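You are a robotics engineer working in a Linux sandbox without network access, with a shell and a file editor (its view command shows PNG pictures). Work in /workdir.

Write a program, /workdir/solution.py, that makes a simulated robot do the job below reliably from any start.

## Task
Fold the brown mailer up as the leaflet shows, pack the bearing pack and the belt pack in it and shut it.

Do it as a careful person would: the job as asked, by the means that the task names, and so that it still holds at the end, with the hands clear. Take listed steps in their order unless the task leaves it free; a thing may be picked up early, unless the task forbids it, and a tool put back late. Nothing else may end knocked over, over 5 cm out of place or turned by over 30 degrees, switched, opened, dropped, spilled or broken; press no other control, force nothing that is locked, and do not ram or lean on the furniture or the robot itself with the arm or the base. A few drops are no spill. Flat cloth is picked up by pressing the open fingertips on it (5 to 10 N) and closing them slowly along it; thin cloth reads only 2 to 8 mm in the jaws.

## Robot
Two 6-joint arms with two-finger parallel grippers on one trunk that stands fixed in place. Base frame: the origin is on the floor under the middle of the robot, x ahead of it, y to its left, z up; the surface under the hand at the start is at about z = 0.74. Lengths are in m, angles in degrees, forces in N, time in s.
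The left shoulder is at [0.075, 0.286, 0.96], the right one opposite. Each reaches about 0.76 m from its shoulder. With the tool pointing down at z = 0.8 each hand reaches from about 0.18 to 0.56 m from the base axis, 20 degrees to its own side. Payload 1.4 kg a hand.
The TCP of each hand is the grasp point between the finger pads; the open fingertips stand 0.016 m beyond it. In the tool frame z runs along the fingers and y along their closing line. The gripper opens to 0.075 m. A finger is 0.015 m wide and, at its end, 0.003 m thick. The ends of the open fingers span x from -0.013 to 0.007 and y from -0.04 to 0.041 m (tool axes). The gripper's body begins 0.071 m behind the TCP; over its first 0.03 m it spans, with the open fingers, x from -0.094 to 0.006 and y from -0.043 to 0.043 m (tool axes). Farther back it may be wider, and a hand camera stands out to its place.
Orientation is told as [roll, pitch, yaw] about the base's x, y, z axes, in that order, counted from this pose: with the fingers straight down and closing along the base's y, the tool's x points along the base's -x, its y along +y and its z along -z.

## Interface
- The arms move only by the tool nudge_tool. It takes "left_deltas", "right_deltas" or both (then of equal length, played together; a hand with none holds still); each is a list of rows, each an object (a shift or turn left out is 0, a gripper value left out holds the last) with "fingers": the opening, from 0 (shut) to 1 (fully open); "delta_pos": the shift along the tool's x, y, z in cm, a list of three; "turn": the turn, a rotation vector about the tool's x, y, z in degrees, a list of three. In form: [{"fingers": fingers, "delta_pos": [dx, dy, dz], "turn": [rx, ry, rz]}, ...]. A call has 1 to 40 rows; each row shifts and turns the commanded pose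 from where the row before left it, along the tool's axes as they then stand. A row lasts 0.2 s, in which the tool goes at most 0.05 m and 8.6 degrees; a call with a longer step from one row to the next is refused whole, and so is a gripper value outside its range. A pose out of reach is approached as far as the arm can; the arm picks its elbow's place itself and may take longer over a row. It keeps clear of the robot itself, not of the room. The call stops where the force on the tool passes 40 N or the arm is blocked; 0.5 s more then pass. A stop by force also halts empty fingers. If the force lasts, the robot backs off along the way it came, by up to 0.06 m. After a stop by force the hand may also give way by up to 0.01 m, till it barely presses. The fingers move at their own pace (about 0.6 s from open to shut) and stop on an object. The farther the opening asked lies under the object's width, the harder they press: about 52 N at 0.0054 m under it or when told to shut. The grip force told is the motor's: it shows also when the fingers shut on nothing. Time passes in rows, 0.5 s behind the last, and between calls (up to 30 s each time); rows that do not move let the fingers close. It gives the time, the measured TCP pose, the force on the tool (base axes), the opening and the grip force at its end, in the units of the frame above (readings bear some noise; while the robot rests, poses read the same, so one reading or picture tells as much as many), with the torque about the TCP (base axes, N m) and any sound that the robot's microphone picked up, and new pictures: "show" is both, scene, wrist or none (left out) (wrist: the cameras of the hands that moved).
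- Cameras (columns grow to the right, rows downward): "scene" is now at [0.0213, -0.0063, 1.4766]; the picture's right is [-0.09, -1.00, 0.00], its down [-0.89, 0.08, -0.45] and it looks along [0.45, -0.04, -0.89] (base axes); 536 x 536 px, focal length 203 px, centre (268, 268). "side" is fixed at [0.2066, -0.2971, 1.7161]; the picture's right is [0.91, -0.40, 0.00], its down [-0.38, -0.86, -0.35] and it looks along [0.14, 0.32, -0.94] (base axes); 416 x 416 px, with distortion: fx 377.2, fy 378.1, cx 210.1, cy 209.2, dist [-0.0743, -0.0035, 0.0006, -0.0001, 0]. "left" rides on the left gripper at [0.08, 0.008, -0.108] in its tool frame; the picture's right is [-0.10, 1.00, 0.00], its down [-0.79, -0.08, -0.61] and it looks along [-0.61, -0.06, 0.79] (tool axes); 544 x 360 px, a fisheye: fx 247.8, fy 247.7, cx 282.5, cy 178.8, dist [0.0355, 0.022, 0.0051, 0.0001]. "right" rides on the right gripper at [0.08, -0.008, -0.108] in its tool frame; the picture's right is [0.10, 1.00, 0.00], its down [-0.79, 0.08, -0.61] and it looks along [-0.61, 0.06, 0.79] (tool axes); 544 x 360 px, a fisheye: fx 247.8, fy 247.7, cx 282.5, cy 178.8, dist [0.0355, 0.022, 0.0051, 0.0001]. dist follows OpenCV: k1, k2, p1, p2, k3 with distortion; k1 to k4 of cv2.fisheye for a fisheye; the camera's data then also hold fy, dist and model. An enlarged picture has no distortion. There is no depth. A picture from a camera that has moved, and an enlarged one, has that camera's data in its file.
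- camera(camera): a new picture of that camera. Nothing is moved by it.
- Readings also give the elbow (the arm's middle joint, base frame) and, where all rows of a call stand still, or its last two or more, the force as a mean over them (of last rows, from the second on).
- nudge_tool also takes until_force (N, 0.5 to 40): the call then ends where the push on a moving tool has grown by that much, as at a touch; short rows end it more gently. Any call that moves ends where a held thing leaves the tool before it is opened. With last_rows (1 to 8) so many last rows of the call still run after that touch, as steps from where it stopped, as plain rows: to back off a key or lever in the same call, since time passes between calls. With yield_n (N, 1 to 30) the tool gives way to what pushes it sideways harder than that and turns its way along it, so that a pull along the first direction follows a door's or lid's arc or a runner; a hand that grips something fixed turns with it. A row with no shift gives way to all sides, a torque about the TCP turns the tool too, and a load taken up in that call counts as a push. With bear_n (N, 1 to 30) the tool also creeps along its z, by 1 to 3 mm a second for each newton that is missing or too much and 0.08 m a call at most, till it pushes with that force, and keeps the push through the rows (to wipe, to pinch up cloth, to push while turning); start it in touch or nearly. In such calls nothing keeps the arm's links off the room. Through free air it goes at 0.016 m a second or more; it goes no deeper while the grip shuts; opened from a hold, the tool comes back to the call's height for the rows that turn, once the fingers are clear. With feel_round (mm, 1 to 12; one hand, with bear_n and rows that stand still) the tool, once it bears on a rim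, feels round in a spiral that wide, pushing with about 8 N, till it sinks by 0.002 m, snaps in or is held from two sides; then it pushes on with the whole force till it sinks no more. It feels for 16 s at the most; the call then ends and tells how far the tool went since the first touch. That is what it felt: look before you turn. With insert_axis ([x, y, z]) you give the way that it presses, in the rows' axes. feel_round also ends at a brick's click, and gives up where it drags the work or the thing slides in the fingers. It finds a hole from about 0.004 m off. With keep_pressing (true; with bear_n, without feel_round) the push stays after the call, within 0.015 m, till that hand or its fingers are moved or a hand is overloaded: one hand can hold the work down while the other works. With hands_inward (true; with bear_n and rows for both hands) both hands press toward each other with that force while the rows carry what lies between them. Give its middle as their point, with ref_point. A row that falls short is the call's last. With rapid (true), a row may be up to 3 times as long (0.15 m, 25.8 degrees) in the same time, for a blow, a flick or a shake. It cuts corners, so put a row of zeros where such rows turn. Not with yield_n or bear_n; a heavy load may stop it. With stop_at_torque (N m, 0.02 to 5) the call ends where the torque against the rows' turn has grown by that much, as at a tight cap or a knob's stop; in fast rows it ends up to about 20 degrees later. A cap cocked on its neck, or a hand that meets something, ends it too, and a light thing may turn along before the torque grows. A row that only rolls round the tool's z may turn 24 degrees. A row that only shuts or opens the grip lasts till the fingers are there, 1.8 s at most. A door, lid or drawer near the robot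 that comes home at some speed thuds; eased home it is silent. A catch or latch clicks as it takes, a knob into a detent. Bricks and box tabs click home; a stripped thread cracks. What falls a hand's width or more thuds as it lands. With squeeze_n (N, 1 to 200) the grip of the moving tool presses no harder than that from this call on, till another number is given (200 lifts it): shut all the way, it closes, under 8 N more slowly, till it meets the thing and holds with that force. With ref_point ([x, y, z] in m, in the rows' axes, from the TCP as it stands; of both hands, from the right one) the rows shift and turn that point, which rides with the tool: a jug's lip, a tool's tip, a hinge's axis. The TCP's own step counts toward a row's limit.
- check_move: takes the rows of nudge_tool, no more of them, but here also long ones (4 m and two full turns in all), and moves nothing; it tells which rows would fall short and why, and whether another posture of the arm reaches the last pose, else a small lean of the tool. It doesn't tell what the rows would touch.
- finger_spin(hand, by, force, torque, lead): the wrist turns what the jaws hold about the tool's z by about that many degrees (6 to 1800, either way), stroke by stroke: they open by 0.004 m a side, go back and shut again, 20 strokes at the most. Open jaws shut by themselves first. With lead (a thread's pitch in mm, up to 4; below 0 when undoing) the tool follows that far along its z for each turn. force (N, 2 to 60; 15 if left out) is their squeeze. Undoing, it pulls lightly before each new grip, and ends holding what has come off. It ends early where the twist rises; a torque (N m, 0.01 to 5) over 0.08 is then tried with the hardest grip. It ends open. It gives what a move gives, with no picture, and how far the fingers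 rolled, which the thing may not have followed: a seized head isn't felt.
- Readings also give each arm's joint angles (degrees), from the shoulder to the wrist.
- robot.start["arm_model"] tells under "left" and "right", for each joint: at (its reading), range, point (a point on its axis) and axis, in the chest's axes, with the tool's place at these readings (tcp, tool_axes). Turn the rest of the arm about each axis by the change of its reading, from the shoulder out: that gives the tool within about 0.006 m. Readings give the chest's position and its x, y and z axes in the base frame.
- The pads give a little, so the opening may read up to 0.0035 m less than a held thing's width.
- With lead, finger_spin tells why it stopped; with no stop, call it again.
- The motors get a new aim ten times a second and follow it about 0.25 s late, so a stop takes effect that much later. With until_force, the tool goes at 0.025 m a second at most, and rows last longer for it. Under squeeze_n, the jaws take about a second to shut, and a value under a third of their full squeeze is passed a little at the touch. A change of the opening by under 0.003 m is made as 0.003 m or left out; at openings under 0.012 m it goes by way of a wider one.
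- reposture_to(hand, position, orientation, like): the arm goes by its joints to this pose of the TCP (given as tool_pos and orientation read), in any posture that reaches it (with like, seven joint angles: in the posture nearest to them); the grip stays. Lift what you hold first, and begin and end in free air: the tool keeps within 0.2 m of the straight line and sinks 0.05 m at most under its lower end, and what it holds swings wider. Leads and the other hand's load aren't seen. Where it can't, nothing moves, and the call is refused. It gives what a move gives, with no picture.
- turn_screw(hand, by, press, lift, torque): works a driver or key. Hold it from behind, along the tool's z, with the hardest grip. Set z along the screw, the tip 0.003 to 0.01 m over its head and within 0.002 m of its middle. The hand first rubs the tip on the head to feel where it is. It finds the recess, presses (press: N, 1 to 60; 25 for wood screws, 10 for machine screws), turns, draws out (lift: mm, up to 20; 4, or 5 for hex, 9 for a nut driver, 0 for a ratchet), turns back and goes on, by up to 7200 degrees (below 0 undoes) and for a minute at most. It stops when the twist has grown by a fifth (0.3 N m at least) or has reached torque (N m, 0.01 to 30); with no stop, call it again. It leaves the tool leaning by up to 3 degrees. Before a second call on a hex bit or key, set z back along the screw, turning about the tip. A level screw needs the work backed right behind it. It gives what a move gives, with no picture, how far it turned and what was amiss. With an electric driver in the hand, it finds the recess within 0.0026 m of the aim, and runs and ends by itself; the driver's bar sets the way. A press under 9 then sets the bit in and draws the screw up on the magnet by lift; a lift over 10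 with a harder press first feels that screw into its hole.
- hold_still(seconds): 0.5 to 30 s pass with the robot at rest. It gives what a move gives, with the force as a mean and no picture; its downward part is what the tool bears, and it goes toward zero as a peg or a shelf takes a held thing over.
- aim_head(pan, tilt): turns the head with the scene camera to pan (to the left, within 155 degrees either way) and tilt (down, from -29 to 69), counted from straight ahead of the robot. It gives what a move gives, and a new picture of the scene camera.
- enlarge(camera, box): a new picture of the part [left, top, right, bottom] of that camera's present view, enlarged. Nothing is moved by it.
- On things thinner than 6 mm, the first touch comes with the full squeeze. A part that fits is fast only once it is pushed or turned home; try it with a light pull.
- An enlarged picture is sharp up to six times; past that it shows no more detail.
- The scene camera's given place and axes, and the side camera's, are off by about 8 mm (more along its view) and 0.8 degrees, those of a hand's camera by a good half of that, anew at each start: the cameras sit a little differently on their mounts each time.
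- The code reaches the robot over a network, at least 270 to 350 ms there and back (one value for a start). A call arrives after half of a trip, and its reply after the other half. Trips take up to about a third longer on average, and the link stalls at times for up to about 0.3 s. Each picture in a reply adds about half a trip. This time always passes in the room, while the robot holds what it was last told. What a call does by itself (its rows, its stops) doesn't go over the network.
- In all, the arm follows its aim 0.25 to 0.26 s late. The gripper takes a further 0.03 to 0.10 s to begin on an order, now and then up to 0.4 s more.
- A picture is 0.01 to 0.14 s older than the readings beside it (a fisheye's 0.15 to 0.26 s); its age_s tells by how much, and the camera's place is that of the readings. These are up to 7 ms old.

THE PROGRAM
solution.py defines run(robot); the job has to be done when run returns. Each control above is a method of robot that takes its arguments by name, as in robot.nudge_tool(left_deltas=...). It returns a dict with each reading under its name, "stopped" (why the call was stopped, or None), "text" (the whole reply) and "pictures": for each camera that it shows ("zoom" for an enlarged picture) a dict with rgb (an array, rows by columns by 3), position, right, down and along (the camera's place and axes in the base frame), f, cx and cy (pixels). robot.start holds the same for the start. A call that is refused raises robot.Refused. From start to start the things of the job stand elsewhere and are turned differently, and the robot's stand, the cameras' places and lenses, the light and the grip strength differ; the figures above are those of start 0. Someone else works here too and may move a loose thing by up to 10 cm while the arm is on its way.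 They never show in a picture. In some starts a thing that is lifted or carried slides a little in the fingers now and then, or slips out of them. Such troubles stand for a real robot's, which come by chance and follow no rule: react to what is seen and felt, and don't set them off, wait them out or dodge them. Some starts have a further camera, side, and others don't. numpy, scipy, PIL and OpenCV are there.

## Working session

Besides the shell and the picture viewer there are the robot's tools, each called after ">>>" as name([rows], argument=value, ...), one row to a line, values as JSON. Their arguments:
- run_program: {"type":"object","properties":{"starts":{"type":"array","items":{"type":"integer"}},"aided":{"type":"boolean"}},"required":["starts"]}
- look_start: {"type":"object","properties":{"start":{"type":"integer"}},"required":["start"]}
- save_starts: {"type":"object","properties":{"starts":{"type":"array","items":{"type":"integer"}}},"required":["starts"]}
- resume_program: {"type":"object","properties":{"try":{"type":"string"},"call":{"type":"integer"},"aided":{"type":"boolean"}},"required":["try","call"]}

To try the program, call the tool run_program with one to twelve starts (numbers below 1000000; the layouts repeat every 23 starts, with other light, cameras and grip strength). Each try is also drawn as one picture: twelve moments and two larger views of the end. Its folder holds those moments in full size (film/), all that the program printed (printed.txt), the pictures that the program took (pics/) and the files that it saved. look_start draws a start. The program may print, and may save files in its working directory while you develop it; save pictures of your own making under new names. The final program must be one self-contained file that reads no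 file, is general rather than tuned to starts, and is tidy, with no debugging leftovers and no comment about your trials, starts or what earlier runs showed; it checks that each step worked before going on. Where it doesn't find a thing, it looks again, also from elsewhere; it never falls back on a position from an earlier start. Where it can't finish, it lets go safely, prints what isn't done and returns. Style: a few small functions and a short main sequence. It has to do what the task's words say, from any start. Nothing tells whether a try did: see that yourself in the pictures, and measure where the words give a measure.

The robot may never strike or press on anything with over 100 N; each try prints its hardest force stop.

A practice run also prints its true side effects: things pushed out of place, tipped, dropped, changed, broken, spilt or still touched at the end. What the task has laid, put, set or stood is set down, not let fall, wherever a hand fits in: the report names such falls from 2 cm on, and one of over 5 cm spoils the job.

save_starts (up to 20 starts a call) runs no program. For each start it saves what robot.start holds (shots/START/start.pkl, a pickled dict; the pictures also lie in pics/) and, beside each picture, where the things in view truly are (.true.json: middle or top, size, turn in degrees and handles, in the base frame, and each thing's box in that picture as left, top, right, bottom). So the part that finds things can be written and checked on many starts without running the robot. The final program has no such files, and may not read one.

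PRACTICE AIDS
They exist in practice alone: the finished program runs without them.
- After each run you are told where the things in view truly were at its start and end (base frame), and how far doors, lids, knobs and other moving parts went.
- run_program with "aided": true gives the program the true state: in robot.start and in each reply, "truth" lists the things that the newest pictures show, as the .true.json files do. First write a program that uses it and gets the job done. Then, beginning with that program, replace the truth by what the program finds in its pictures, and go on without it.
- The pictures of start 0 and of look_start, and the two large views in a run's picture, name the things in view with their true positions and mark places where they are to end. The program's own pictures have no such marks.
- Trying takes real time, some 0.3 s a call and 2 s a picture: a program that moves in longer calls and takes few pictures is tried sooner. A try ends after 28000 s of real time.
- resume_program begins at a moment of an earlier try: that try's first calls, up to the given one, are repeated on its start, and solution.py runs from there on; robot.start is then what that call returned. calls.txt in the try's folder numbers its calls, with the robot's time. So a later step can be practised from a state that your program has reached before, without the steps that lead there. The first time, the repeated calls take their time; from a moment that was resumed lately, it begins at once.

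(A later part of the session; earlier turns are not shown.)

View /workdir/runs/004_start6/film.png

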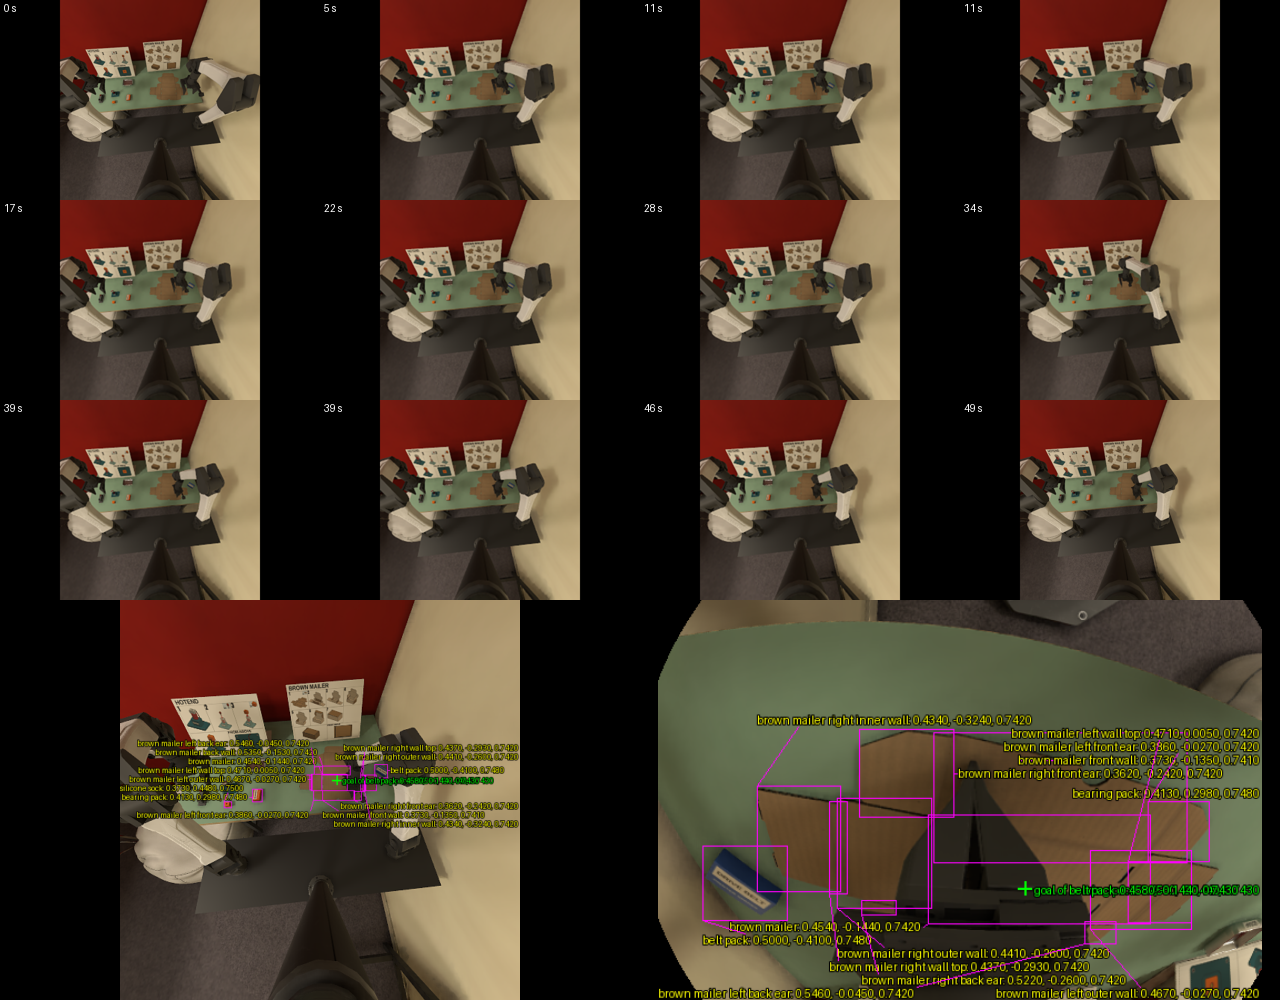

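```bash
cd /workdir; cat > dev/lib0.py <<'EOF'
import numpy as np, cv2, time, pickle
from scipy.spatial.transform import Rotation as Rot
np.set_printoptions(precision=4, suppress=True, linewidth=200)
R0 = np.diag([-1.0, 1.0, -1.0])
def rpy2R(o): return Rot.from_euler('xyz', o, degrees=True).as_matrix() @ R0
def R2rpy(R): return Rot.from_matrix(R @ R0.T).as_euler('xyz', degrees=True)
def pose(r, h): return np.array(r[h + '_tool_pos']), rpy2R(r[h + '_orientation'])
def unit(v): v=np.array(v,float); return v/np.linalg.norm(v)
def frame(z, x):
    z=unit(z); x=np.array(x,float); x=unit(x-z*(x@z)); return np.c_[x,np.cross(z,x),z]
def rows_to(p, R, q, S, step=0.04, ang=8.0, fingers=None, n=None):
    rv = Rot.from_matrix(R.T @ S).as_rotvec()
    n = n or max(1, int(np.ceil(max(np.linalg.norm(q - p) / step, np.degrees(np.linalg.norm(rv)) / ang))))
    rows = []
    for i in range(n):
        Ri = R @ Rot.from_rotvec(rv * i / n).as_matrix()
        row = {'delta_pos': (Ri.T @ (q - p) / n * 100).tolist(), 'turn': np.degrees(rv / n).tolist()}
        if fingers is not None: row['fingers'] = fingers
        rows.append(row)
    return rows
def project(c, P):
    d=np.atleast_2d(P)-c['position']; z=d@c['along']
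    return np.c_[c['cx']+c['f']*(d@c['right'])/z, c['cy']+c['f']*(d@c['down'])/z]
EOF
cat dev/lib0.py > solution.py; cat >> solution.py <<'EOF'
def run(robot):
    r = robot.start
    cmd = {h: pose(r, h) for h in ('left', 'right')}
    cam=r['pictures']['scene']
    def go(h, q, S, fingers=None, step=0.04, **kw):
        q = np.array(q, float)
        rows = rows_to(*cmd[h], q, S, fingers=fingers, step=step)
        r = robot.nudge_tool(**{h + '_deltas': rows+[{}]*3}, **kw)
        cmd[h] = (q, S)
        print(h, q, R2rpy(S), '->', r[h + '_tool_pos'], r[h + '_orientation'], r['stopped'])
        return r
    out=[]
    def shot(r):
        p,R=pose(r,'right'); c=project(cam,p-0.07*R[:,2])[0]
        z=robot.enlarge(camera='scene',box=[int(c[0]-62),int(c[1]-62),int(c[0]+62),int(c[1]+62)])['pictures']['zoom']
        out.append((p,R,z))
    P=np.array([0.36,0.0,0.97]); v=unit(P-cam['position'])
    for f in (1,0):
        for xx in (-v, np.cross(v,[0,1,0]), -np.cross(v,[0,1,0])):
            r=go('right',P,frame([0,1,0],xx),fingers=f); shot(r)
            r=go('right',P,frame([0,1,0],-v),fingers=f)
    z=robot.enlarge(camera='right',box=[180,90,380,250])
    pickle.dump(out,open('grip.pkl','wb'))
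EOF
```

```text
(no output)
```

>>> run_program(starts=[20])

```text
start 20: the program ran to its end; ended at 41 s after 19 calls; force stops 0; side effects: none; picture: runs/005_start20/film.png
truly, at the start (base frame, m): brown mailer middle [0.434, 0.018, 0.741], turned 148.0 degrees; bearing pack middle [0.382, 0.278, 0.748], turned 38.0 degrees; brown mailer inside top [0.432, 0.015, 0.743], turned 148.0 degrees; belt pack middle [0.385, -0.311, 0.748], turned -22.0 degrees; silicone sock middle [0.273, 0.498, 0.75], turned -90.0 degrees; brown mailer tuck flap middle [0.309, -0.184, 0.741], turned to -0.0 degrees (shut 90.0, open 0.0); brown mailer lid middle [0.349, -0.119, 0.741], turned to -0.0 degrees (shut 90.0, open 0.0); brown mailer right lid wing middle [0.265, -0.068, 0.741], turned to 0.0 degrees (shut 90.0, open 0.0); brown mailer back wall middle [0.391, -0.051, 0.741], turned to -0.0 degrees (shut 90.0, open 0.0); brown mailer left lid wing middle [0.432, -0.171, 0.741], turned to 0.0 degrees (shut 90.0, open 0.0); brown mailer right back ear middle [0.3, 0.007, 0.741], turned to 0.0 degrees (shut 90.0, open 0.0); brown mailer left back ear middle [0.484, -0.107, 0.741], turned to 0.0 degrees (shut 90.0, open 0.0); brown mailer right outer wall middle [0.334, 0.08, 0.741], turned to -0.0 degrees (shut 90.0, open 0.0); scrap tray middle [0.513, 0.368, 0.751], turned -90.0 degrees; brown mailer right wall top middle [0.306, 0.097, 0.741], turned to 0.0 degrees (shut 90.0, open 0.0); brown mailer left outer wall middle [0.534, -0.044, 0.741], turned to -0.0 degrees (shut 90.0, open 0.0)
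truly, at the end (base frame, m): brown mailer middle [0.434, 0.018, 0.741], turned 148.0 degrees; bearing pack middle [0.382, 0.278, 0.748], turned 38.0 degrees; brown mailer inside top [0.432, 0.015, 0.743], turned 148.0 degrees; belt pack middle [0.385, -0.311, 0.748], turned -22.0 degrees; silicone sock middle [0.273, 0.498, 0.75], turned -90.0 degrees; brown mailer back wall middle [0.391, -0.051, 0.741], turned to -0.0 degrees (shut 90.0, open 0.0); brown mailer right back ear middle [0.3, 0.007, 0.741], turned to 0.0 degrees (shut 90.0, open 0.0); brown mailer right outer wall middle [0.334, 0.08, 0.741], turned to -0.0 degrees (shut 90.0, open 0.0); brown mailer lid middle [0.349, -0.119, 0.741], turned to -0.0 degrees (shut 90.0, open 0.0); brown mailer right lid wing middle [0.265, -0.068, 0.741], turned to 0.0 degrees (shut 90.0, open 0.0); brown mailer right wall top middle [0.306, 0.097, 0.741], turned to 0.0 degrees (shut 90.0, open 0.0); brown mailer front wall middle [0.477, 0.087, 0.741], turned to 0.0 degrees (shut 90.0, open 0.0); brown mailer right inner wall middle [0.279, 0.113, 0.741], turned to 0.0 degrees (shut 90.0, open 0.0); brown mailer left back ear middle [0.484, -0.107, 0.741], turned to 0.0 degrees (shut 90.0, open 0.0); brown mailer right front ear middle [0.384, 0.143, 0.741], turned to -0.0 degrees (shut 90.0, open 0.0); brown mailer left outer wall middle [0.534, -0.044, 0.741], turned to -0.0 degrees (shut 90.0, open 0.0)
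truly, parts that move: brown mailer tuck flap turns from 90 (shut) to 0 (open) degrees: -0 at the start, -0 to -0 on the way, -0 at the end; brown mailer lid turns from 90 (shut) to 0 (open) degrees: -0 at the start, -0 to -0 on the way, -0 at the end; brown mailer right lid wing turns from 90 (shut) to 0 (open) degrees: 0 at the start, 0 to 0 on the way, 0 at the end; brown mailer back wall turns from 90 (shut) to 0 (open) degrees: -0 at the start, -0 to -0 on the way, -0 at the end; brown mailer left lid wing turns from 90 (shut) to 0 (open) degrees: 0 at the start, 0 to 0 on the way, 0 at the end; brown mailer right back ear turns from 90 (shut) to 0 (open) degrees: 0 at the start, 0 to 0 on the way, 0 at the end; brown mailer left back ear turns from 90 (shut) to 0 (open) degrees: 0 at the start, 0 to 0 on the way, 0 at the end; brown mailer right outer wall turns from 90 (shut) to 0 (open) degrees: -0 at the start, -0 to -0 on the way, -0 at the end
right [0.36 0.   0.97] [90.    56.555  0.   ] -> [0.3601, -0.0152, 0.9714] [76.3, 51.0, -8.2] None
right [0.36 0.   0.97] [90.    56.555  0.   ] -> [0.3607, -0.0151, 0.9743] [77.1, 51.0, -7.6] None
right [0.36 0.   0.97] [ -90.      33.445 -180.   ] -> [0.36, -0.0156, 0.9721] [75.6, 53.3, -8.7] None
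right [0.36 0.   0.97] [90.    56.555  0.   ] -> [0.359, -0.0187, 0.9618] [79.7, -31.1, 9.2] None
right [0.36 0.   0.97] [ 90.    -33.445   0.   ] -> [0.359, -0.0174, 0.9662] [-73.8, -57.8, 170.7] None
right [0.36 0.   0.97] [90.    56.555  0.   ] -> [0.3519, -0.0149, 0.9721] [79.2, -33.9, 9.8] None
right [0.36 0.   0.97] [90.    56.555  0.   ] -> [0.3522, -0.0148, 0.9727] [79.5, -33.9, 10.0] None
right [0.36 0.   0.97] [90.    56.555  0.   ] -> [0.3525, -0.0149, 0.9728] [79.5, -34.0, 10.0] None
right [0.36 0.   0.97] [ -90.      33.445 -180.   ] -> [0.3594, -0.0131, 0.9787] [75.6, 53.8, -8.0] None
right [0.36 0.   0.97] [90.    56.555  0.   ] -> [0.3593, -0.0168, 0.9642] [80.0, -31.7, 9.3] None
right [0.36 0.   0.97] [ 90.    -33.445   0.   ] -> [0.3582, -0.0164, 0.966] [-73.6, -57.7, 170.8] None
right [0.36 0.   0.97] [90.    56.555  0.   ] -> [0.3549, -0.0133, 0.9743] [79.5, -34.7, 9.8] None
```

```bash
cd /workdir; ls runs/005_start20; python3 -c "
from PIL import Image
import glob,numpy as np
fs=sorted(glob.glob('runs/005_start20/pics/*zoom*.png'))
W=Image.new('RGB',(1608,1072))
for i,f in enumerate(fs[:6]):
    a=np.array(Image.open(f).convert('RGB'))/255.
    W.paste(Image.fromarray((np.clip(a*1.5,0,1)**0.6*255).astype('uint8')),((i%3)*536,(i//3)*536))
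W.save('/tmp/a.png')
"
```

```text
calls.txt
film
film.png
grip.pkl
pics
printed.txt
solution.py
```

View /tmp/a.png

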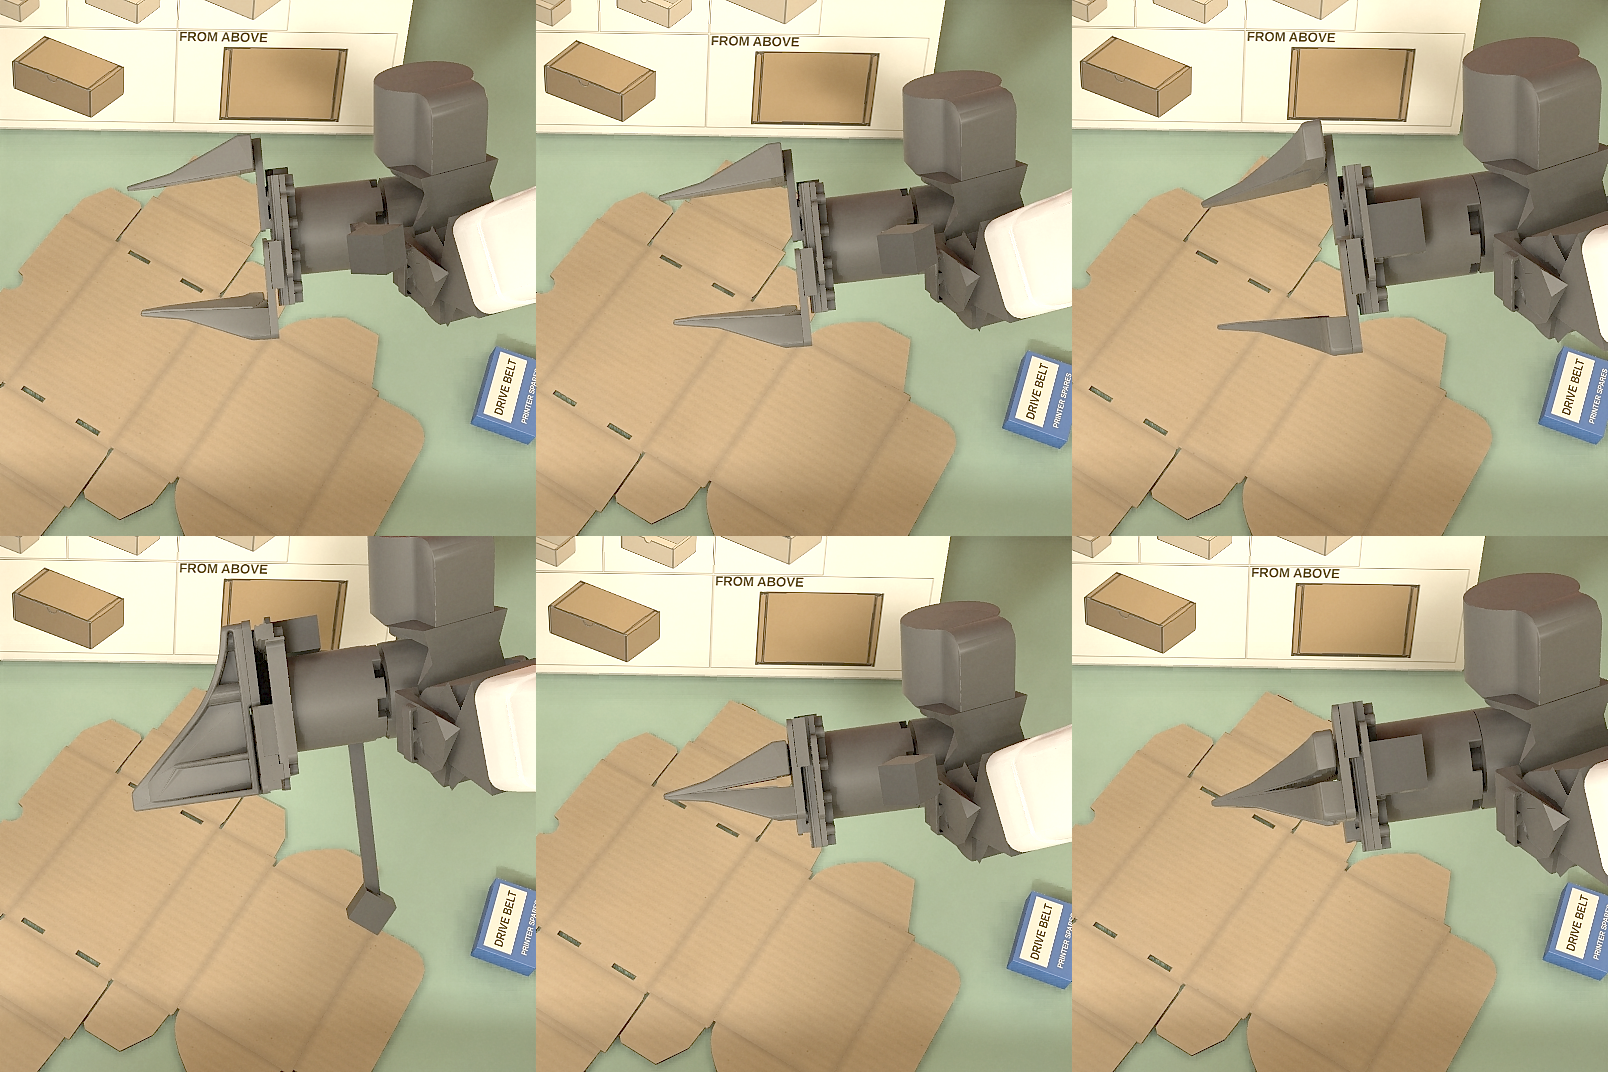

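```bash
cd /workdir; cat > /tmp/g.py <<'EOF'
import sys; sys.path.insert(0,'dev')
from lib0 import *
out=pickle.load(open('runs/005_start20/grip.pkl','rb'))
ims=[]
def rect(i,ax,off):
    p,R,c=out[i]
    s=4
    zz,aa=np.meshgrid(np.arange(30*s,-130*s,-1)/s/1000,np.arange(-110*s,100*s)/s/1000)
    L=np.zeros(zz.shape+(3,)); L[...,2]=zz; L[...,ax]=aa; L[...,1-ax]=off
    uv=project(c,L.reshape(-1,3)@R.T+p).reshape(zz.shape+(2,)).astype('float32')
    im=cv2.remap(c['rgb'],uv[...,0],uv[...,1],cv2.INTER_CUBIC)
    im=(np.clip(im/255*1.5,0,1)**0.6*255).astype('uint8')
    for z in range(30,-130,-10):
        x=(30-z)*s; cv2.line(im,(x,0),(x,im.shape[0]),(0,0,255) if z else (255,0,0),1); 
        if z%20==0: cv2.putText(im,str(z),(x,12),0,0.4,(255,0,0))
    for a in range(-110,100,10):
        y=(a+110)*s; cv2.line(im,(0,y),(im.shape[1],y),(0,0,255) if a else (255,0,0),1); cv2.putText(im,str(a),(0,y),0,0.4,(255,0,0))
    print(R.T@(c['position']-p))
    return im
W=np.hstack([rect(3,0,-0.002),rect(4,1,0.0),rect(0,1,0.0)])
cv2.imwrite('/tmp/a.png',W[...,::-1])
EOF
python3 /tmp/g.py
```

```text
[-0.0163  0.602  -0.0373]
[ 0.6008  0.0168 -0.0376]
[ 0.6051  0.0498 -0.0445]
```

View /tmp/a.png

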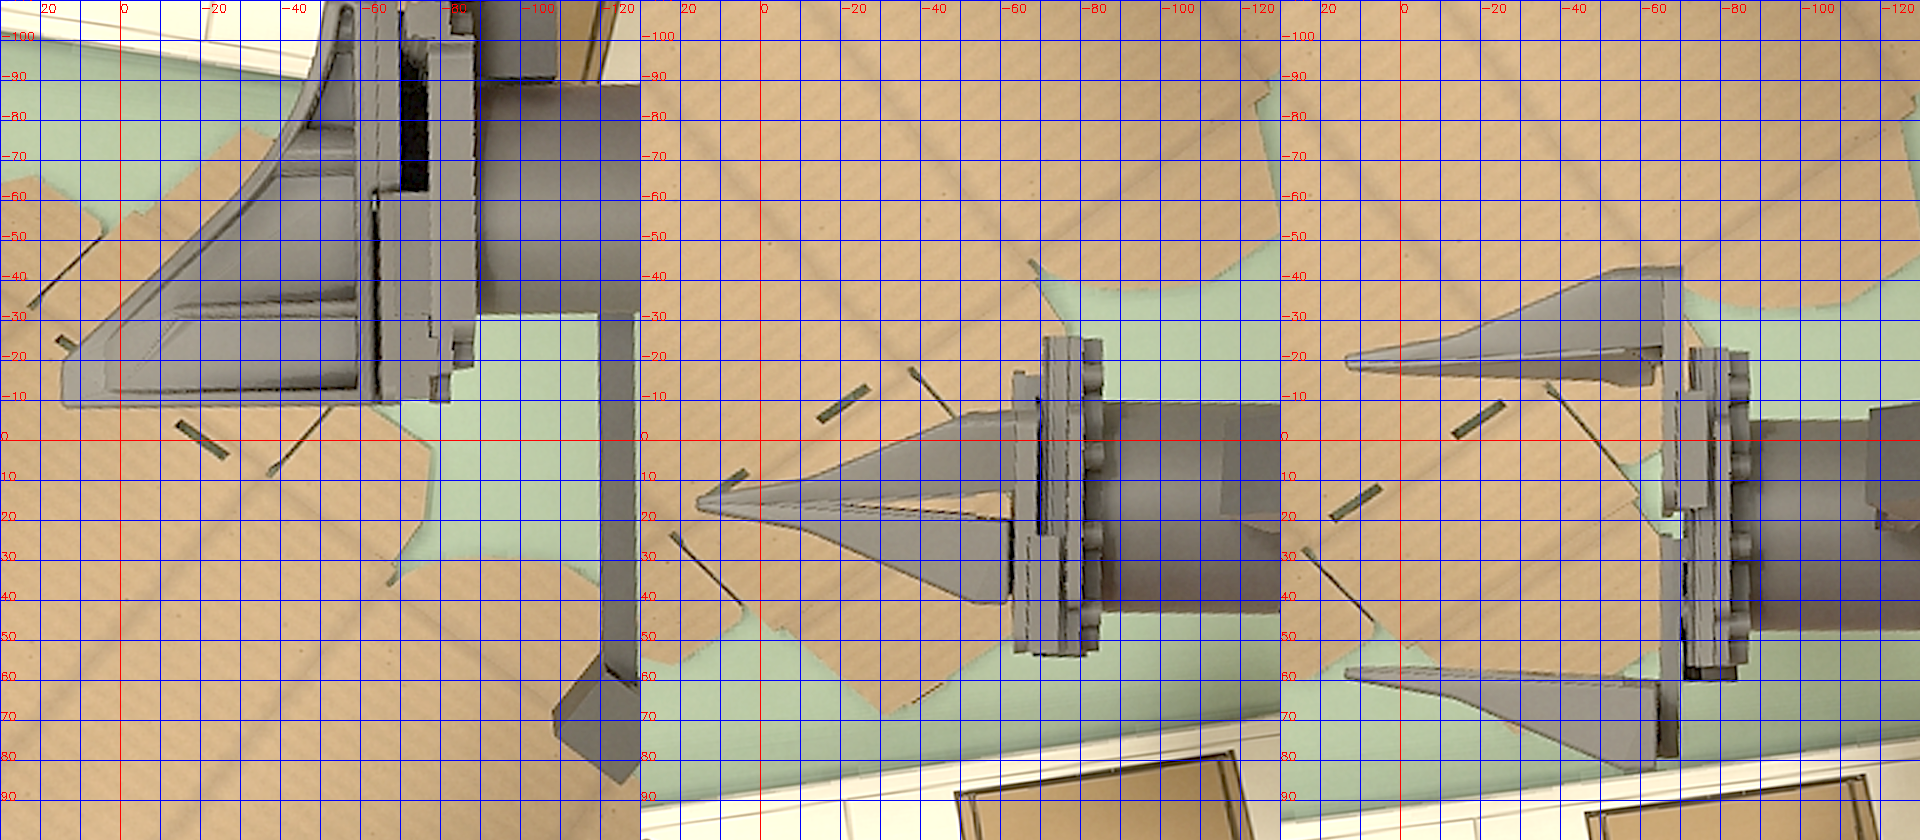

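```bash
cd /workdir
cat >> dev/lib0.py <<'EOF'
DOWN=np.array([0,0,-1.0])
def Rz(a): return Rot.from_euler('z',a,degrees=True).as_matrix()
def rot(ax,a): return Rot.from_rotvec(unit(ax)*np.radians(a)).as_matrix()
LOG=open('log.txt','w')
def log(*a): print(*a,file=LOG,flush=True)
class Dev:
    def __init__(s, robot):
        s.robot=robot; s.r=robot.start
        s.cmd={h:pose(s.r,h) for h in ('left','right')}
        s.cam=s.r['pictures'].get('scene')
        s.truth={}
        s.upd(s.r)
    def upd(s,r):
        if 'left_tool_pos' in r: s.r=r
        t=r.get('truth')
        if t:
            if isinstance(t,dict): t=t['things']
            for e in t: s.truth[e['name'].replace('brown mailer ','')]=e
            s.last=[e['name'].replace('brown mailer ','') for e in t]
    def box(s):
        m=s.truth['brown mailer']; s.c=np.array(m['centre']); s.c[2]=0.74; s.B=Rz(m['yaw'])
    def P(s,x,y,z): return s.c+s.B@np.array([x,y,z])/1000
    def F(s,z,x): return s.B@frame(z,x)
    def tip(s,h):
        p,R=pose(s.r,h); return p+0.016*R[:,2]
    def loc(s,p): return s.B.T@(p-s.c)*1000
    def path(s,h,wps,fingers=None,step=0.04,ang=8,tail=0,**kw):
        p,R=s.cmd[h]; rows=[]; ends=[]
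        for t,S in wps:
            S=R if S is None else S
            q=np.array(t)-0.016*S[:,2]
            rr=rows_to(p,R,q,S,fingers=fingers,step=step,ang=ang); rows+=rr
            p,R=q,S
        rows+=[{}]*tail
        for k in range(0,len(rows),40):
            part=rows[k:k+40]
            r=s.robot.nudge_tool(**{h+'_deltas':part},**kw); s.upd(r)
            p,R=s.cmd[h]; n=len(part)
            if r['stopped']:
                import re
                m=re.search(r'row (\d+)',r['stopped']); n=int(m.group(1)) if m else n
            for row in part[:n]:
                d=R@np.array(row.get('delta_pos',[0,0,0]))/100
                p=p+d; R=R@Rot.from_rotvec(np.radians(row.get('turn',[0,0,0]))).as_matrix()
            if r['stopped'] and np.linalg.norm(d)>0:
                u=unit(d); p=p+u*((pose(r,h)[0]-p)@u)
            s.cmd[h]=(p,R)
            if r['stopped']: break
        s.rep(h)
        return r
    def ctip(s,h): return s.cmd[h][0]+0.016*s.cmd[h][1][:,2]
    def rep(s,h):
        r=s.r; e=Rot.from_matrix(pose(r,h)[1]@s.cmd[h][1].T).as_rotvec(degrees=True)
        log(f"{r['t']:.0f} {h[0]} cmd",s.loc(s.ctip(h)).round(1),'tip',s.loc(s.tip(h)).round(1),'rot',e.round(1),'F',(s.B.T@r[h+'_force']).round(1),'open',r[h+'_opening'],(r['stopped'] or '')[:90], [l for l in r['text'].split('\n') if 'sound' in l or 'short' in l or 'heard' in l] or '')
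    def go(s,h,t,S=None,**kw): return s.path(h,[(t,S)],**kw)
    def by(s,h,d,S=None,**kw): return s.go(h,s.ctip(h)+s.B@np.array(d)/1000,S,**kw)
    def settle(s,h,t,S=None,n=3,tol=0.0015,**kw):
        s.go(h,t,S,**kw)
        for i in range(n):
            e=t-s.tip(h)
            if np.linalg.norm(e)<tol: break
            s.go(h,s.ctip(h)+e)
    def touch(s,h,d=30,f=4):
        return s.by(h,[0,0,-d],until_force=f)
    def shot(s,at=None,half=60,cam='scene'):
        if s.cam is None: s.cam=s.robot.camera(camera='scene')['pictures']['scene']
        c=project(s.cam,s.c if at is None else at)[0]
        r=s.robot.enlarge(camera='scene',box=[int(c[0]-half),int(c[1]-half),int(c[0]+half),int(c[1]+half)]); s.upd(r); s.angles()
        return r['pictures']['zoom']
    def look(s,cam):
        r=s.robot.camera(camera=cam); s.upd(r); s.angles(); return r['pictures'][cam]
    def angles(s):
        if not s.truth: return
        m=s.truth.get('brown mailer')
        log('   TRUTH',s.loc(np.array(m['centre'])).round(0),m['yaw'],m['tilt'],{k:s.truth[k]['now'] for k in s.last if abs(s.truth[k].get('now',0))>0.5})
EOF
cat > dev/e1.py <<'EOF'
def run(robot):
    d=Dev(robot); d.box()
    L=d.F([0,0,-1],[-1,-0.3,0])
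    d.go('left',d.P(-20,0,60),L,fingers=0.8)
    d.settle('left',d.P(-20,0,20))
    d.touch('left')
    d.by('left',[0,0,-12])
    # right: closed fingers, flat side to the edge
    R=d.F([-0.35,0,-1],[0,-1,0])
    d.go('right',d.P(235,0,80),R,fingers=0)
    d.settle('right',d.P(235,0,15))
    d.touch('right')
    d.shot(d.P(150,0,0),50)
    d.by('right',[0,0,-2])
    for i in range(7):
        d.by('right',[-5,0,0])
    d.shot(d.P(150,0,0),50)
    for i in range(6):
        d.by('right',[-1,0,4])
        d.look('right')
    d.shot(d.P(150,0,0),50)
EOF
cat dev/lib0.py dev/e1.py > solution.py
cat > dev/sheet.py <<'EOF'
import sys,glob,os,numpy as np
from PIL import Image,ImageDraw
run=sorted(glob.glob('/workdir/runs/*'))[-1] if sys.argv[1]=='-' else glob.glob(f'/workdir/runs/{sys.argv[1]}*')[0]
pat=sys.argv[2] if len(sys.argv)>2 else ''
fs=sorted(f for f in glob.glob(run+'/pics/*.png') if any(p in os.path.basename(f) for p in pat.split(',')) and not os.path.basename(f).startswith('000'))
if len(sys.argv)>3: fs=eval('fs['+sys.argv[3]+']')
cols=int(sys.argv[4]) if len(sys.argv)>4 else 3
w=int(sys.argv[5]) if len(sys.argv)>5 else 480
ims=[Image.open(f).convert('RGB') for f in fs]
ims=[i.resize((w,int(i.height*w/i.width)),Image.LANCZOS) for i in ims]
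hs=[max(i.height for i in ims[k:k+cols]) for k in range(0,len(ims),cols)]
W=Image.new('RGB',(cols*w,sum(hs)))
for k,(f,i) in enumerate(zip(fs,ims)):
    a=np.array(i)/255.; i=Image.fromarray((np.clip(a*1.25,0,1)**0.75*255).astype('uint8'))
    ImageDraw.Draw(i).text((3,3),os.path.basename(f),fill=(255,255,0)); W.paste(i,((k%cols)*w,sum(hs[:k//cols])))
W.save('/tmp/a.png'); print(run,len(fs))
EOF
```

```text
(no output)
```

>>> run_program(starts=[21], aided=true)

```text
start 21: the program ran to its end; ended at 40 s after 36 calls; force stops 0; side effects: spares box is still touched; picture: runs/006_start21/film.png
truly, at the start (base frame, m): brown mailer middle [0.459, 0.015, 0.741], turned -99.0 degrees; bearing pack middle [0.484, 0.314, 0.748], turned -34.0 degrees; brown mailer inside top [0.463, 0.014, 0.743], turned -99.0 degrees; belt pack middle [0.551, -0.329, 0.748], turned 99.0 degrees; brown mailer left front ear middle [0.398, 0.134, 0.741], turned to -0.0 degrees (shut 90.0, open 0.0); brown mailer front wall middle [0.379, 0.028, 0.741], turned to 0.0 degrees (shut 90.0, open 0.0); brown mailer right front ear middle [0.363, -0.079, 0.741], turned to -0.0 degrees (shut 90.0, open 0.0); brown mailer left outer wall middle [0.478, 0.131, 0.741], turned to -0.0 degrees (shut 90.0, open 0.0); brown mailer left wall top middle [0.484, 0.163, 0.741], turned to 0.0 degrees (shut 90.0, open 0.0); brown mailer left inner wall middle [0.489, 0.194, 0.741], turned to 0.0 degrees (shut 90.0, open 0.0); brown mailer right wall top middle [0.435, -0.133, 0.741], turned to 0.0 degrees (shut 90.0, open 0.0); brown mailer right inner wall middle [0.43, -0.165, 0.741], turned to 0.0 degrees (shut 90.0, open 0.0); brown mailer right outer wall middle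 [0.44, -0.101, 0.741], turned to -0.0 degrees (shut 90.0, open 0.0); brown mailer left back ear middle [0.556, 0.108, 0.741], turned to 0.0 degrees (shut 90.0, open 0.0); brown mailer right back ear middle [0.521, -0.105, 0.741], turned to 0.0 degrees (shut 90.0, open 0.0); brown mailer back wall middle [0.54, 0.002, 0.741], turned to -0.0 degrees (shut 90.0, open 0.0)
truly, at the end (base frame, m): brown mailer middle [0.46, 0.017, 0.741], turned -99.0 degrees; bearing pack middle [0.484, 0.314, 0.748], turned -34.0 degrees; brown mailer inside top [0.464, 0.016, 0.743], turned -99.0 degrees; belt pack middle [0.551, -0.329, 0.748], turned 99.0 degrees; brown mailer right inner wall middle [0.431, -0.163, 0.742], turned to -0.0 degrees (shut 90.0, open 0.0); brown mailer right wall top middle [0.436, -0.131, 0.742], turned to -0.0 degrees (shut 90.0, open 0.0); brown mailer front wall middle [0.38, 0.03, 0.742], turned to 0.0 degrees (shut 90.0, open 0.0); brown mailer left outer wall middle [0.479, 0.133, 0.742], turned to 0.0 degrees (shut 90.0, open 0.0); brown mailer back wall middle [0.541, 0.003, 0.741], turned to -0.0 degrees (shut 90.0, open 0.0); brown mailer right outer wall middle [0.441, -0.099, 0.742], turned to 0.0 degrees (shut 90.0, open 0.0); brown mailer left front ear middle [0.399, 0.136, 0.742], turned to 0.0 degrees (shut 90.0, open 0.0); brown mailer left back ear middle [0.557, 0.11, 0.742], turned to 0.0 degrees (shut 90.0, open 0.0); brown mailer left wall top middle [0.485, 0.164, 0.742], turned to -0.0 degrees (shut 90.0, open 0.0); brown mailer right front ear middle [0.364, -0.077, 0.742], turned to 0.0 degrees (shut 90.0, open 0.0); brown mailer right back ear middle [0.522, -0.103, 0.742], turned to 0.0 degrees (shut 90.0, open 0.0);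 brown mailer left inner wall middle [0.49, 0.196, 0.742], turned to -0.0 degrees (shut 90.0, open 0.0)
truly, parts that move: brown mailer left front ear turns from 90 (shut) to 0 (open) degrees: -0 at the start, -0 to -0 on the way, 0 at the end; brown mailer front wall turns from 90 (shut) to 0 (open) degrees: 0 at the start, 0 to 0 on the way, 0 at the end; brown mailer right front ear turns from 90 (shut) to 0 (open) degrees: -0 at the start, -0 to -0 on the way, 0 at the end; brown mailer left outer wall turns from 90 (shut) to 0 (open) degrees: -0 at the start, -0 to -0 on the way, 0 at the end; brown mailer left wall top turns from 90 (shut) to 0 (open) degrees: 0 at the start, 0 to 0 on the way, -0 at the end; brown mailer left inner wall turns from 90 (shut) to 0 (open) degrees: 0 at the start, 0 to 0 on the way, -0 at the end; brown mailer right wall top turns from 90 (shut) to 0 (open) degrees: 0 at the start, 0 to 0 on the way, -0 at the end; brown mailer right inner wall turns from 90 (shut) to 0 (open) degrees: 0 at the start, 0 to 0 on the way, -0 at the end
```

```bash
cd /workdir; cat $(ls -d runs/* | tail -1)/log.txt; python3 dev/sheet.py - zoom,right
```

```text
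3 l cmd [-20.   0.  60.] tip [-19.7   4.5  64.6] rot [-1.6 -1.   3.1] F [ -7.  -10.3  -0.9] open 0.0601  
4 l cmd [-20.   0.  20.] tip [-19.8   1.6  34.3] rot [-0.7  0.1  1.1] F [-0.5  0.2  2.1] open 0.0601  
5 l cmd [-20.2  -1.6   5.7] tip [-19.5   1.6  21.2] rot [-0.9 -0.1  1. ] F [-1.3  1.   3.4] open 0.0601  
6 l cmd [-20.7  -3.2   4.5] tip [-20.8  -1.3  13.3] rot [-0.6  0.2  1. ] F [1.1 2.8 1.6] open 0.0601  
7 l cmd [-19.9  -1.9  11.2] tip [-20.7  -1.3  13.4] rot [-0.6  0.1  1. ] F [-4.  -7.7 -0.7] open 0.0601  
10 l cmd [-19.9  -1.9   6.3] tip [-21.4  -2.3   6.3] rot [-0.1  0.3  0.9] F [-0.3 -1.7  1.2] open 0.0601 stopped in row 1 (left hand): the force on the tool changed by as much as was asked; the c 
11 l cmd [-19.9  -1.9  -5.7] tip [-20.7  -1.5   5.8] rot [ 0.1 -0.1  0.7] F [ 5.5 10.1  4.1] open 0.0598  
13 r cmd [235.  -0.  80.] tip [239.4  -4.8  83.7] rot [-2.2  1.3 -1.2] F [ 0.9 -2.2 -0.2] open 0.0  
14 r cmd [235.   0.  15.] tip [237.   -3.5  21.9] rot [-0.9  1.1 -0.6] F [1.  1.  1.3] open 0.0  
15 r cmd [233.    3.5   8.1] tip [235.2   2.3  14.8] rot [-0.9 -0.3 -0.5] F [ 0.9 -2.8  2.6] open 0.0  
16 r cmd [232.8   1.2   8.3] tip [234.4   4.   14.1] rot [-0.9 -0.7 -0.5] F [ 0.8 -1.2  2.5] open 0.0  
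17 r cmd [233.4  -2.7   9.2] tip [235.4  -0.6  11. ] rot [-0.8 -0.2 -0.5] F [-1.1  2.4  0.8] open 0.0  
19 r cmd [233.4  -2.7  -1.1] tip [234.6   3.1  -1.2] rot [-0.8 -1.2 -0.6] F [-0.2  0.3  1.2] open 0.0 stopped in row 1 (right hand): the force on the tool changed by as much as was asked; the  
   TRUTH [0. 0. 1.] -99.0 0 {}
21 r cmd [233.4  -2.7  -3.1] tip [234.7   3.1  -1.2] rot [-0.9 -1.2 -0.6] F [-0.8  0.4  1.2] open 0.0  
22 r cmd [228.4  -2.7  -3.1] tip [233.9   2.8  -1.2] rot [-0.8 -1.2 -0.5] F [ 2.8 -0.6  1.3] open 0.0  
23 r cmd [223.4  -2.7  -3.1] tip [233.5   2.8  -1.2] rot [-0.9 -1.1 -0.6] F [ 4.1 -2.1  2.5] open 0.0  
24 r cmd [218.4  -2.7  -3.1] tip [232.9   2.9  -1.2] rot [-1.5 -1.  -0.8] F [ 5.7 -1.2  3.1] open 0.0  
25 r cmd [213.4  -2.7  -3.1] tip [232.8   2.8  -1.3] rot [-2.4 -0.8 -0.8] F [ 7.5 -3.5  6.1] open 0.0  
26 r cmd [208.4  -2.7  -3.1] tip [218.6   1.5  -0.7] rot [-2.3 -1.3 -0. ] F [ 1.9 -4.2  2.9] open 0.0  
27 r cmd [203.4  -2.7  -3.1] tip [210.8  -0.1  -0.2] rot [-1.8 -1.1 -0.2] F [ 2.6 -6.8  3.5] open 0.0  
28 r cmd [198.4  -2.7  -3.1] tip [207.4   0.4   0.6] rot [-1.7 -1.1 -0.3] F [ 3.9 -7.2  3. ] open 0.0  
   TRUTH [-0.  1.  1.] -99.0 0 {}
30 r cmd [197.4  -2.7   0.9] tip [205.8   0.4   0.9] rot [-1.7 -1.1 -0.4] F [ 2.7 -5.3  1.6] open 0.0  
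   TRUTH [-1.  1.  1.] -99.0 0 {}
32 r cmd [196.4  -2.7   4.9] tip [204.3   0.2   1.6] rot [-1.7 -1.1 -0.4] F [ 3.  -5.3  0.9] open 0.0  
   TRUTH [-2.  1.  1.] -99.0 0 {}
33 r cmd [195.4  -2.7   8.9] tip [202.5   0.    2.6] rot [-1.7 -1.  -0.3] F [ 3.  -3.9 -0.2] open 0.0  
   TRUTH [-2.  1.  1.] -99.0 0 {}
35 r cmd [194.4  -2.7  12.9] tip [201.3  -2.6   4.1] rot [-1.7 -0.4 -0.3] F [ 2.1 -3.3 -2.1] open 0.0  
   TRUTH [-2.  1.  1.] -99.0 0 {}
37 r cmd [193.4  -2.7  16.9] tip [201.2  -2.9   5.2] rot [-1.7 -0.1 -0.3] F [ 0.9 -2.6 -3.5] open 0.0  
   TRUTH [-2.  1.  1.] -99.0 0 {}
38 r cmd [192.4  -2.7  20.9] tip [201.4  -4.8   5.9] rot [-1.9  0.4 -0.3] F [ 1.1 -0.3 -3.3] open 0.0  
   TRUTH [-2.  1.  1.] -99.0 0 {}
   TRUTH [-2.  1.  1.] -99.0 0 {}
/workdir/runs/006_start21 9
```

View /tmp/a.png

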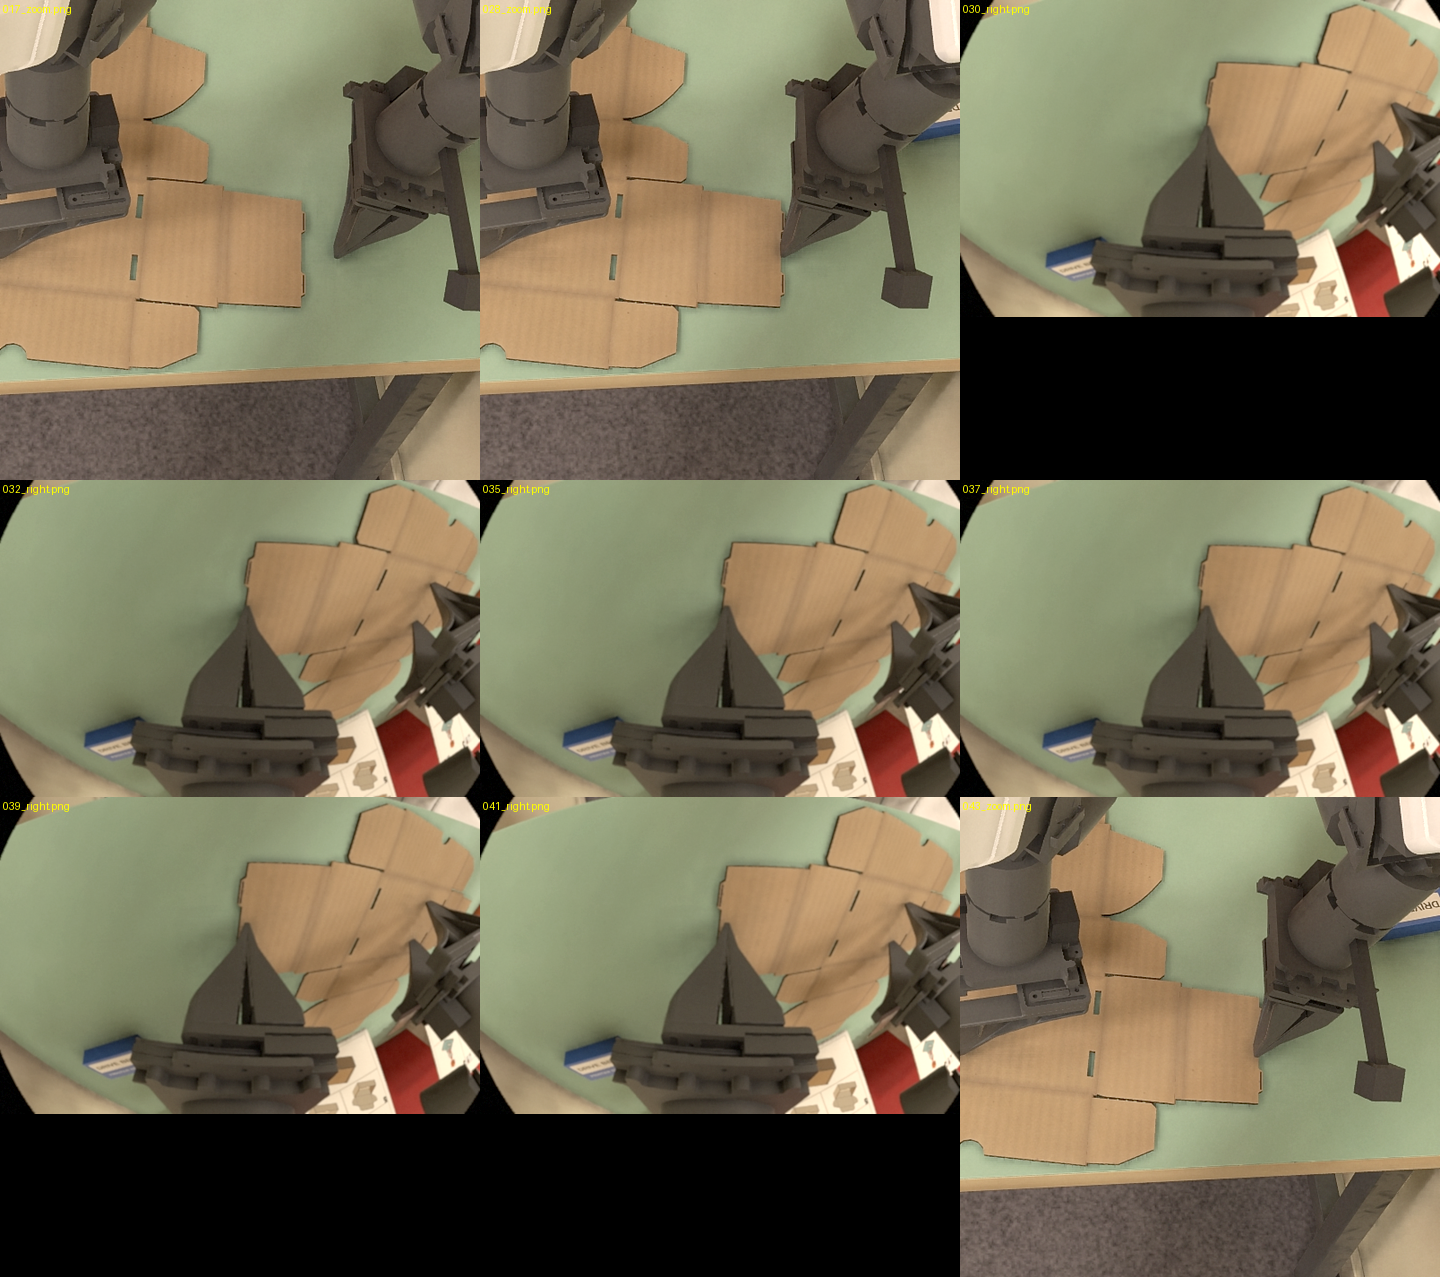

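```bash
cd /workdir; cat > dev/kin.py <<'EOF'
SIDE={'left':1,'right':-1}
LIM=np.radians([[-148,173],[-88,118],[2,175],[-88,88],[2,178],[-118,118]])
UP,FORE,BEND,L4,TZ,TX=0.264,0.2523,np.radians(13.76),0.074,0.166,0.0445
def fk(h,q):
    """tool pose and Jacobian"""
    sd=SIDE[h]; b=np.array([0.06,0.3*sd,0.96]); a=-sd*q[0]
    e=np.array([np.cos(a),np.sin(a),0]); n=np.array([-e[1],e[0],0]); z=np.array([0,0,1.])
    d=lambda t: np.sin(t)*e+np.cos(t)*z
    s=b+0.02*e; el=s+UP*d(q[1]); j4=el+FORE*d(q[1]+q[2]-BEND); t=q[1]+q[2]+q[3]; w=j4+L4*d(t)
    a5=-sd*d(t+np.pi/2)*1.0
    R=np.c_[d(t+np.pi/2),n,d(t)]
    R=Rot.from_rotvec(a5*(q[4]-np.pi/2)).as_matrix()@R
    a6=-sd*R[:,2]
    R=Rot.from_rotvec(a6*q[5]).as_matrix()@R
    p=w+TZ*R[:,2]+TX*R[:,0]
    ax=np.array([-sd*z,n,n,n,a5,a6]); pts=np.array([b,s,el,j4,w,w])
    return p,R,np.vstack([np.cross(ax,p-pts).T,ax.T])
def ik(h,p,R):
    sd=SIDE[h]; w=p-TZ*R[:,2]-TX*R[:,0]-np.array([0.06,0.3*sd,0.96])
    a=np.arctan2(w[1],w[0]); e=np.array([np.cos(a),np.sin(a),0]); n=np.array([-e[1],e[0],0])
    t=np.arctan2(R[:,2]@e,R[2,2])%(2*np.pi)
    q5=np.pi/2+sd*np.arcsin(np.clip(R[:,2]@n,-1,1))
    x0=np.cos(t)*e-np.sin(t)*np.array([0,0,1.])
    q6=-sd*np.arctan2(np.cross(x0,R[:,0])@R[:,2],x0@R[:,0])
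    r=np.hypot(w[0],w[1])-0.02-L4*np.sin(t); z=w[2]-L4*np.cos(t)
    c=(r*r+z*z-UP**2-FORE**2)/(2*UP*FORE)
    if abs(c)>1: return np.full(6,np.nan)
    el=np.arccos(c); q2=np.arctan2(r,z)-np.arctan2(FORE*np.sin(el),UP+FORE*c)
    return np.array([-sd*a,q2,el+BEND,t-q2-el-BEND,q5,q6])
EOF
cat > /tmp/k.py <<'EOF'
import os; os.chdir('/tmp')
exec(open('/workdir/dev/lib0.py').read()); exec(open('/workdir/dev/kin.py').read())
for s in range(0,23,3):
    st=pickle.load(open(f'/workdir/shots/{s}/start.pkl','rb'))
    for h in SIDE:
        q=np.radians(np.delete(st['arm_model'][h]['at'],2)); p,R,J=fk(h,q); p0,R_=pose(st,h)
        print(s,h,((p-p0)*1000).round(1),Rot.from_matrix(R@R_.T).as_rotvec(degrees=True).round(2),np.degrees(ik(h,p0,R_)-q).round(2))
EOF
python3 /tmp/k.py
```

```text
0 left [-0.5 -0.2  0.4] [ 0.03  0.01 -0.04] [-0.09  0.01  0.08 -0.12 -0.02 -0.05]
0 right [-0.3  0.   0.1] [0.05 0.   0.02] [-0.    0.07 -0.07  0.01  0.05  0.02]
3 left [-0.5  0.1  0.3] [ 0.02 -0.04 -0.04] [-0.07  0.1  -0.06 -0.03 -0.05 -0.03]
3 right [-0.3  0.2  0.4] [-0.02  0.04 -0.04] [-0.05  0.02  0.07 -0.13 -0.01 -0.09]
6 left [-0.5  0.1  0.2] [0.03 0.03 0.  ] [ 0.02  0.08 -0.09 -0.01 -0.04  0.02]
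6 right [-0.4 -0.3  0.3] [-0.04 -0.03  0.05] [ 0.01  0.13 -0.05 -0.05 -0.04  0.06]
9 left [-0.3  0.2  0.3] [-0.01 -0.03 -0.04] [-0.02  0.1  -0.07 -0.01 -0.02  0.02]
9 right [-0.6 -0.1  0.4] [ 0.02  0.03 -0.02] [-0.02  0.11 -0.04 -0.09  0.03 -0.04]
12 left [-0.5  0.1  0.3] [ 0.    0.01 -0.02] [ 0.04  0.1  -0.08 -0.03 -0.    0.06]
12 right [-0.5  0.1  0.4] [-0.04  0.03 -0.02] [-0.04  0.08 -0.   -0.11 -0.04 -0.06]
15 left [-0.4  0.1  0.3] [-0.02 -0.   -0.01] [ 0.05  0.07 -0.04 -0.03  0.02  0.05]
15 right [-0.5  0.1  0.5] [-0.05 -0.04  0.01] [-0.06  0.13 -0.01 -0.08 -0.05 -0.05]
18 left [-0.4  0.   0.4] [-0.01 -0.05 -0.01] [-0.05  0.11 -0.04 -0.02 -0.02 -0.04]
18 right [-0.4  0.1  0.1] [-0.05 -0.02  0.01] [-0.07  0.06 -0.04 -0.03 -0.05 -0.06]
21 left [-0.5  0.1  0.2] [-0.01  0.03 -0.03] [-0.03  0.08 -0.08 -0.02  0.02  0.  ]
21 right [-0.5 -0.1  0.4] [ 0.04  0.01 -0.01] [-0.02  0.12 -0.08 -0.03  0.04 -0.03]
```

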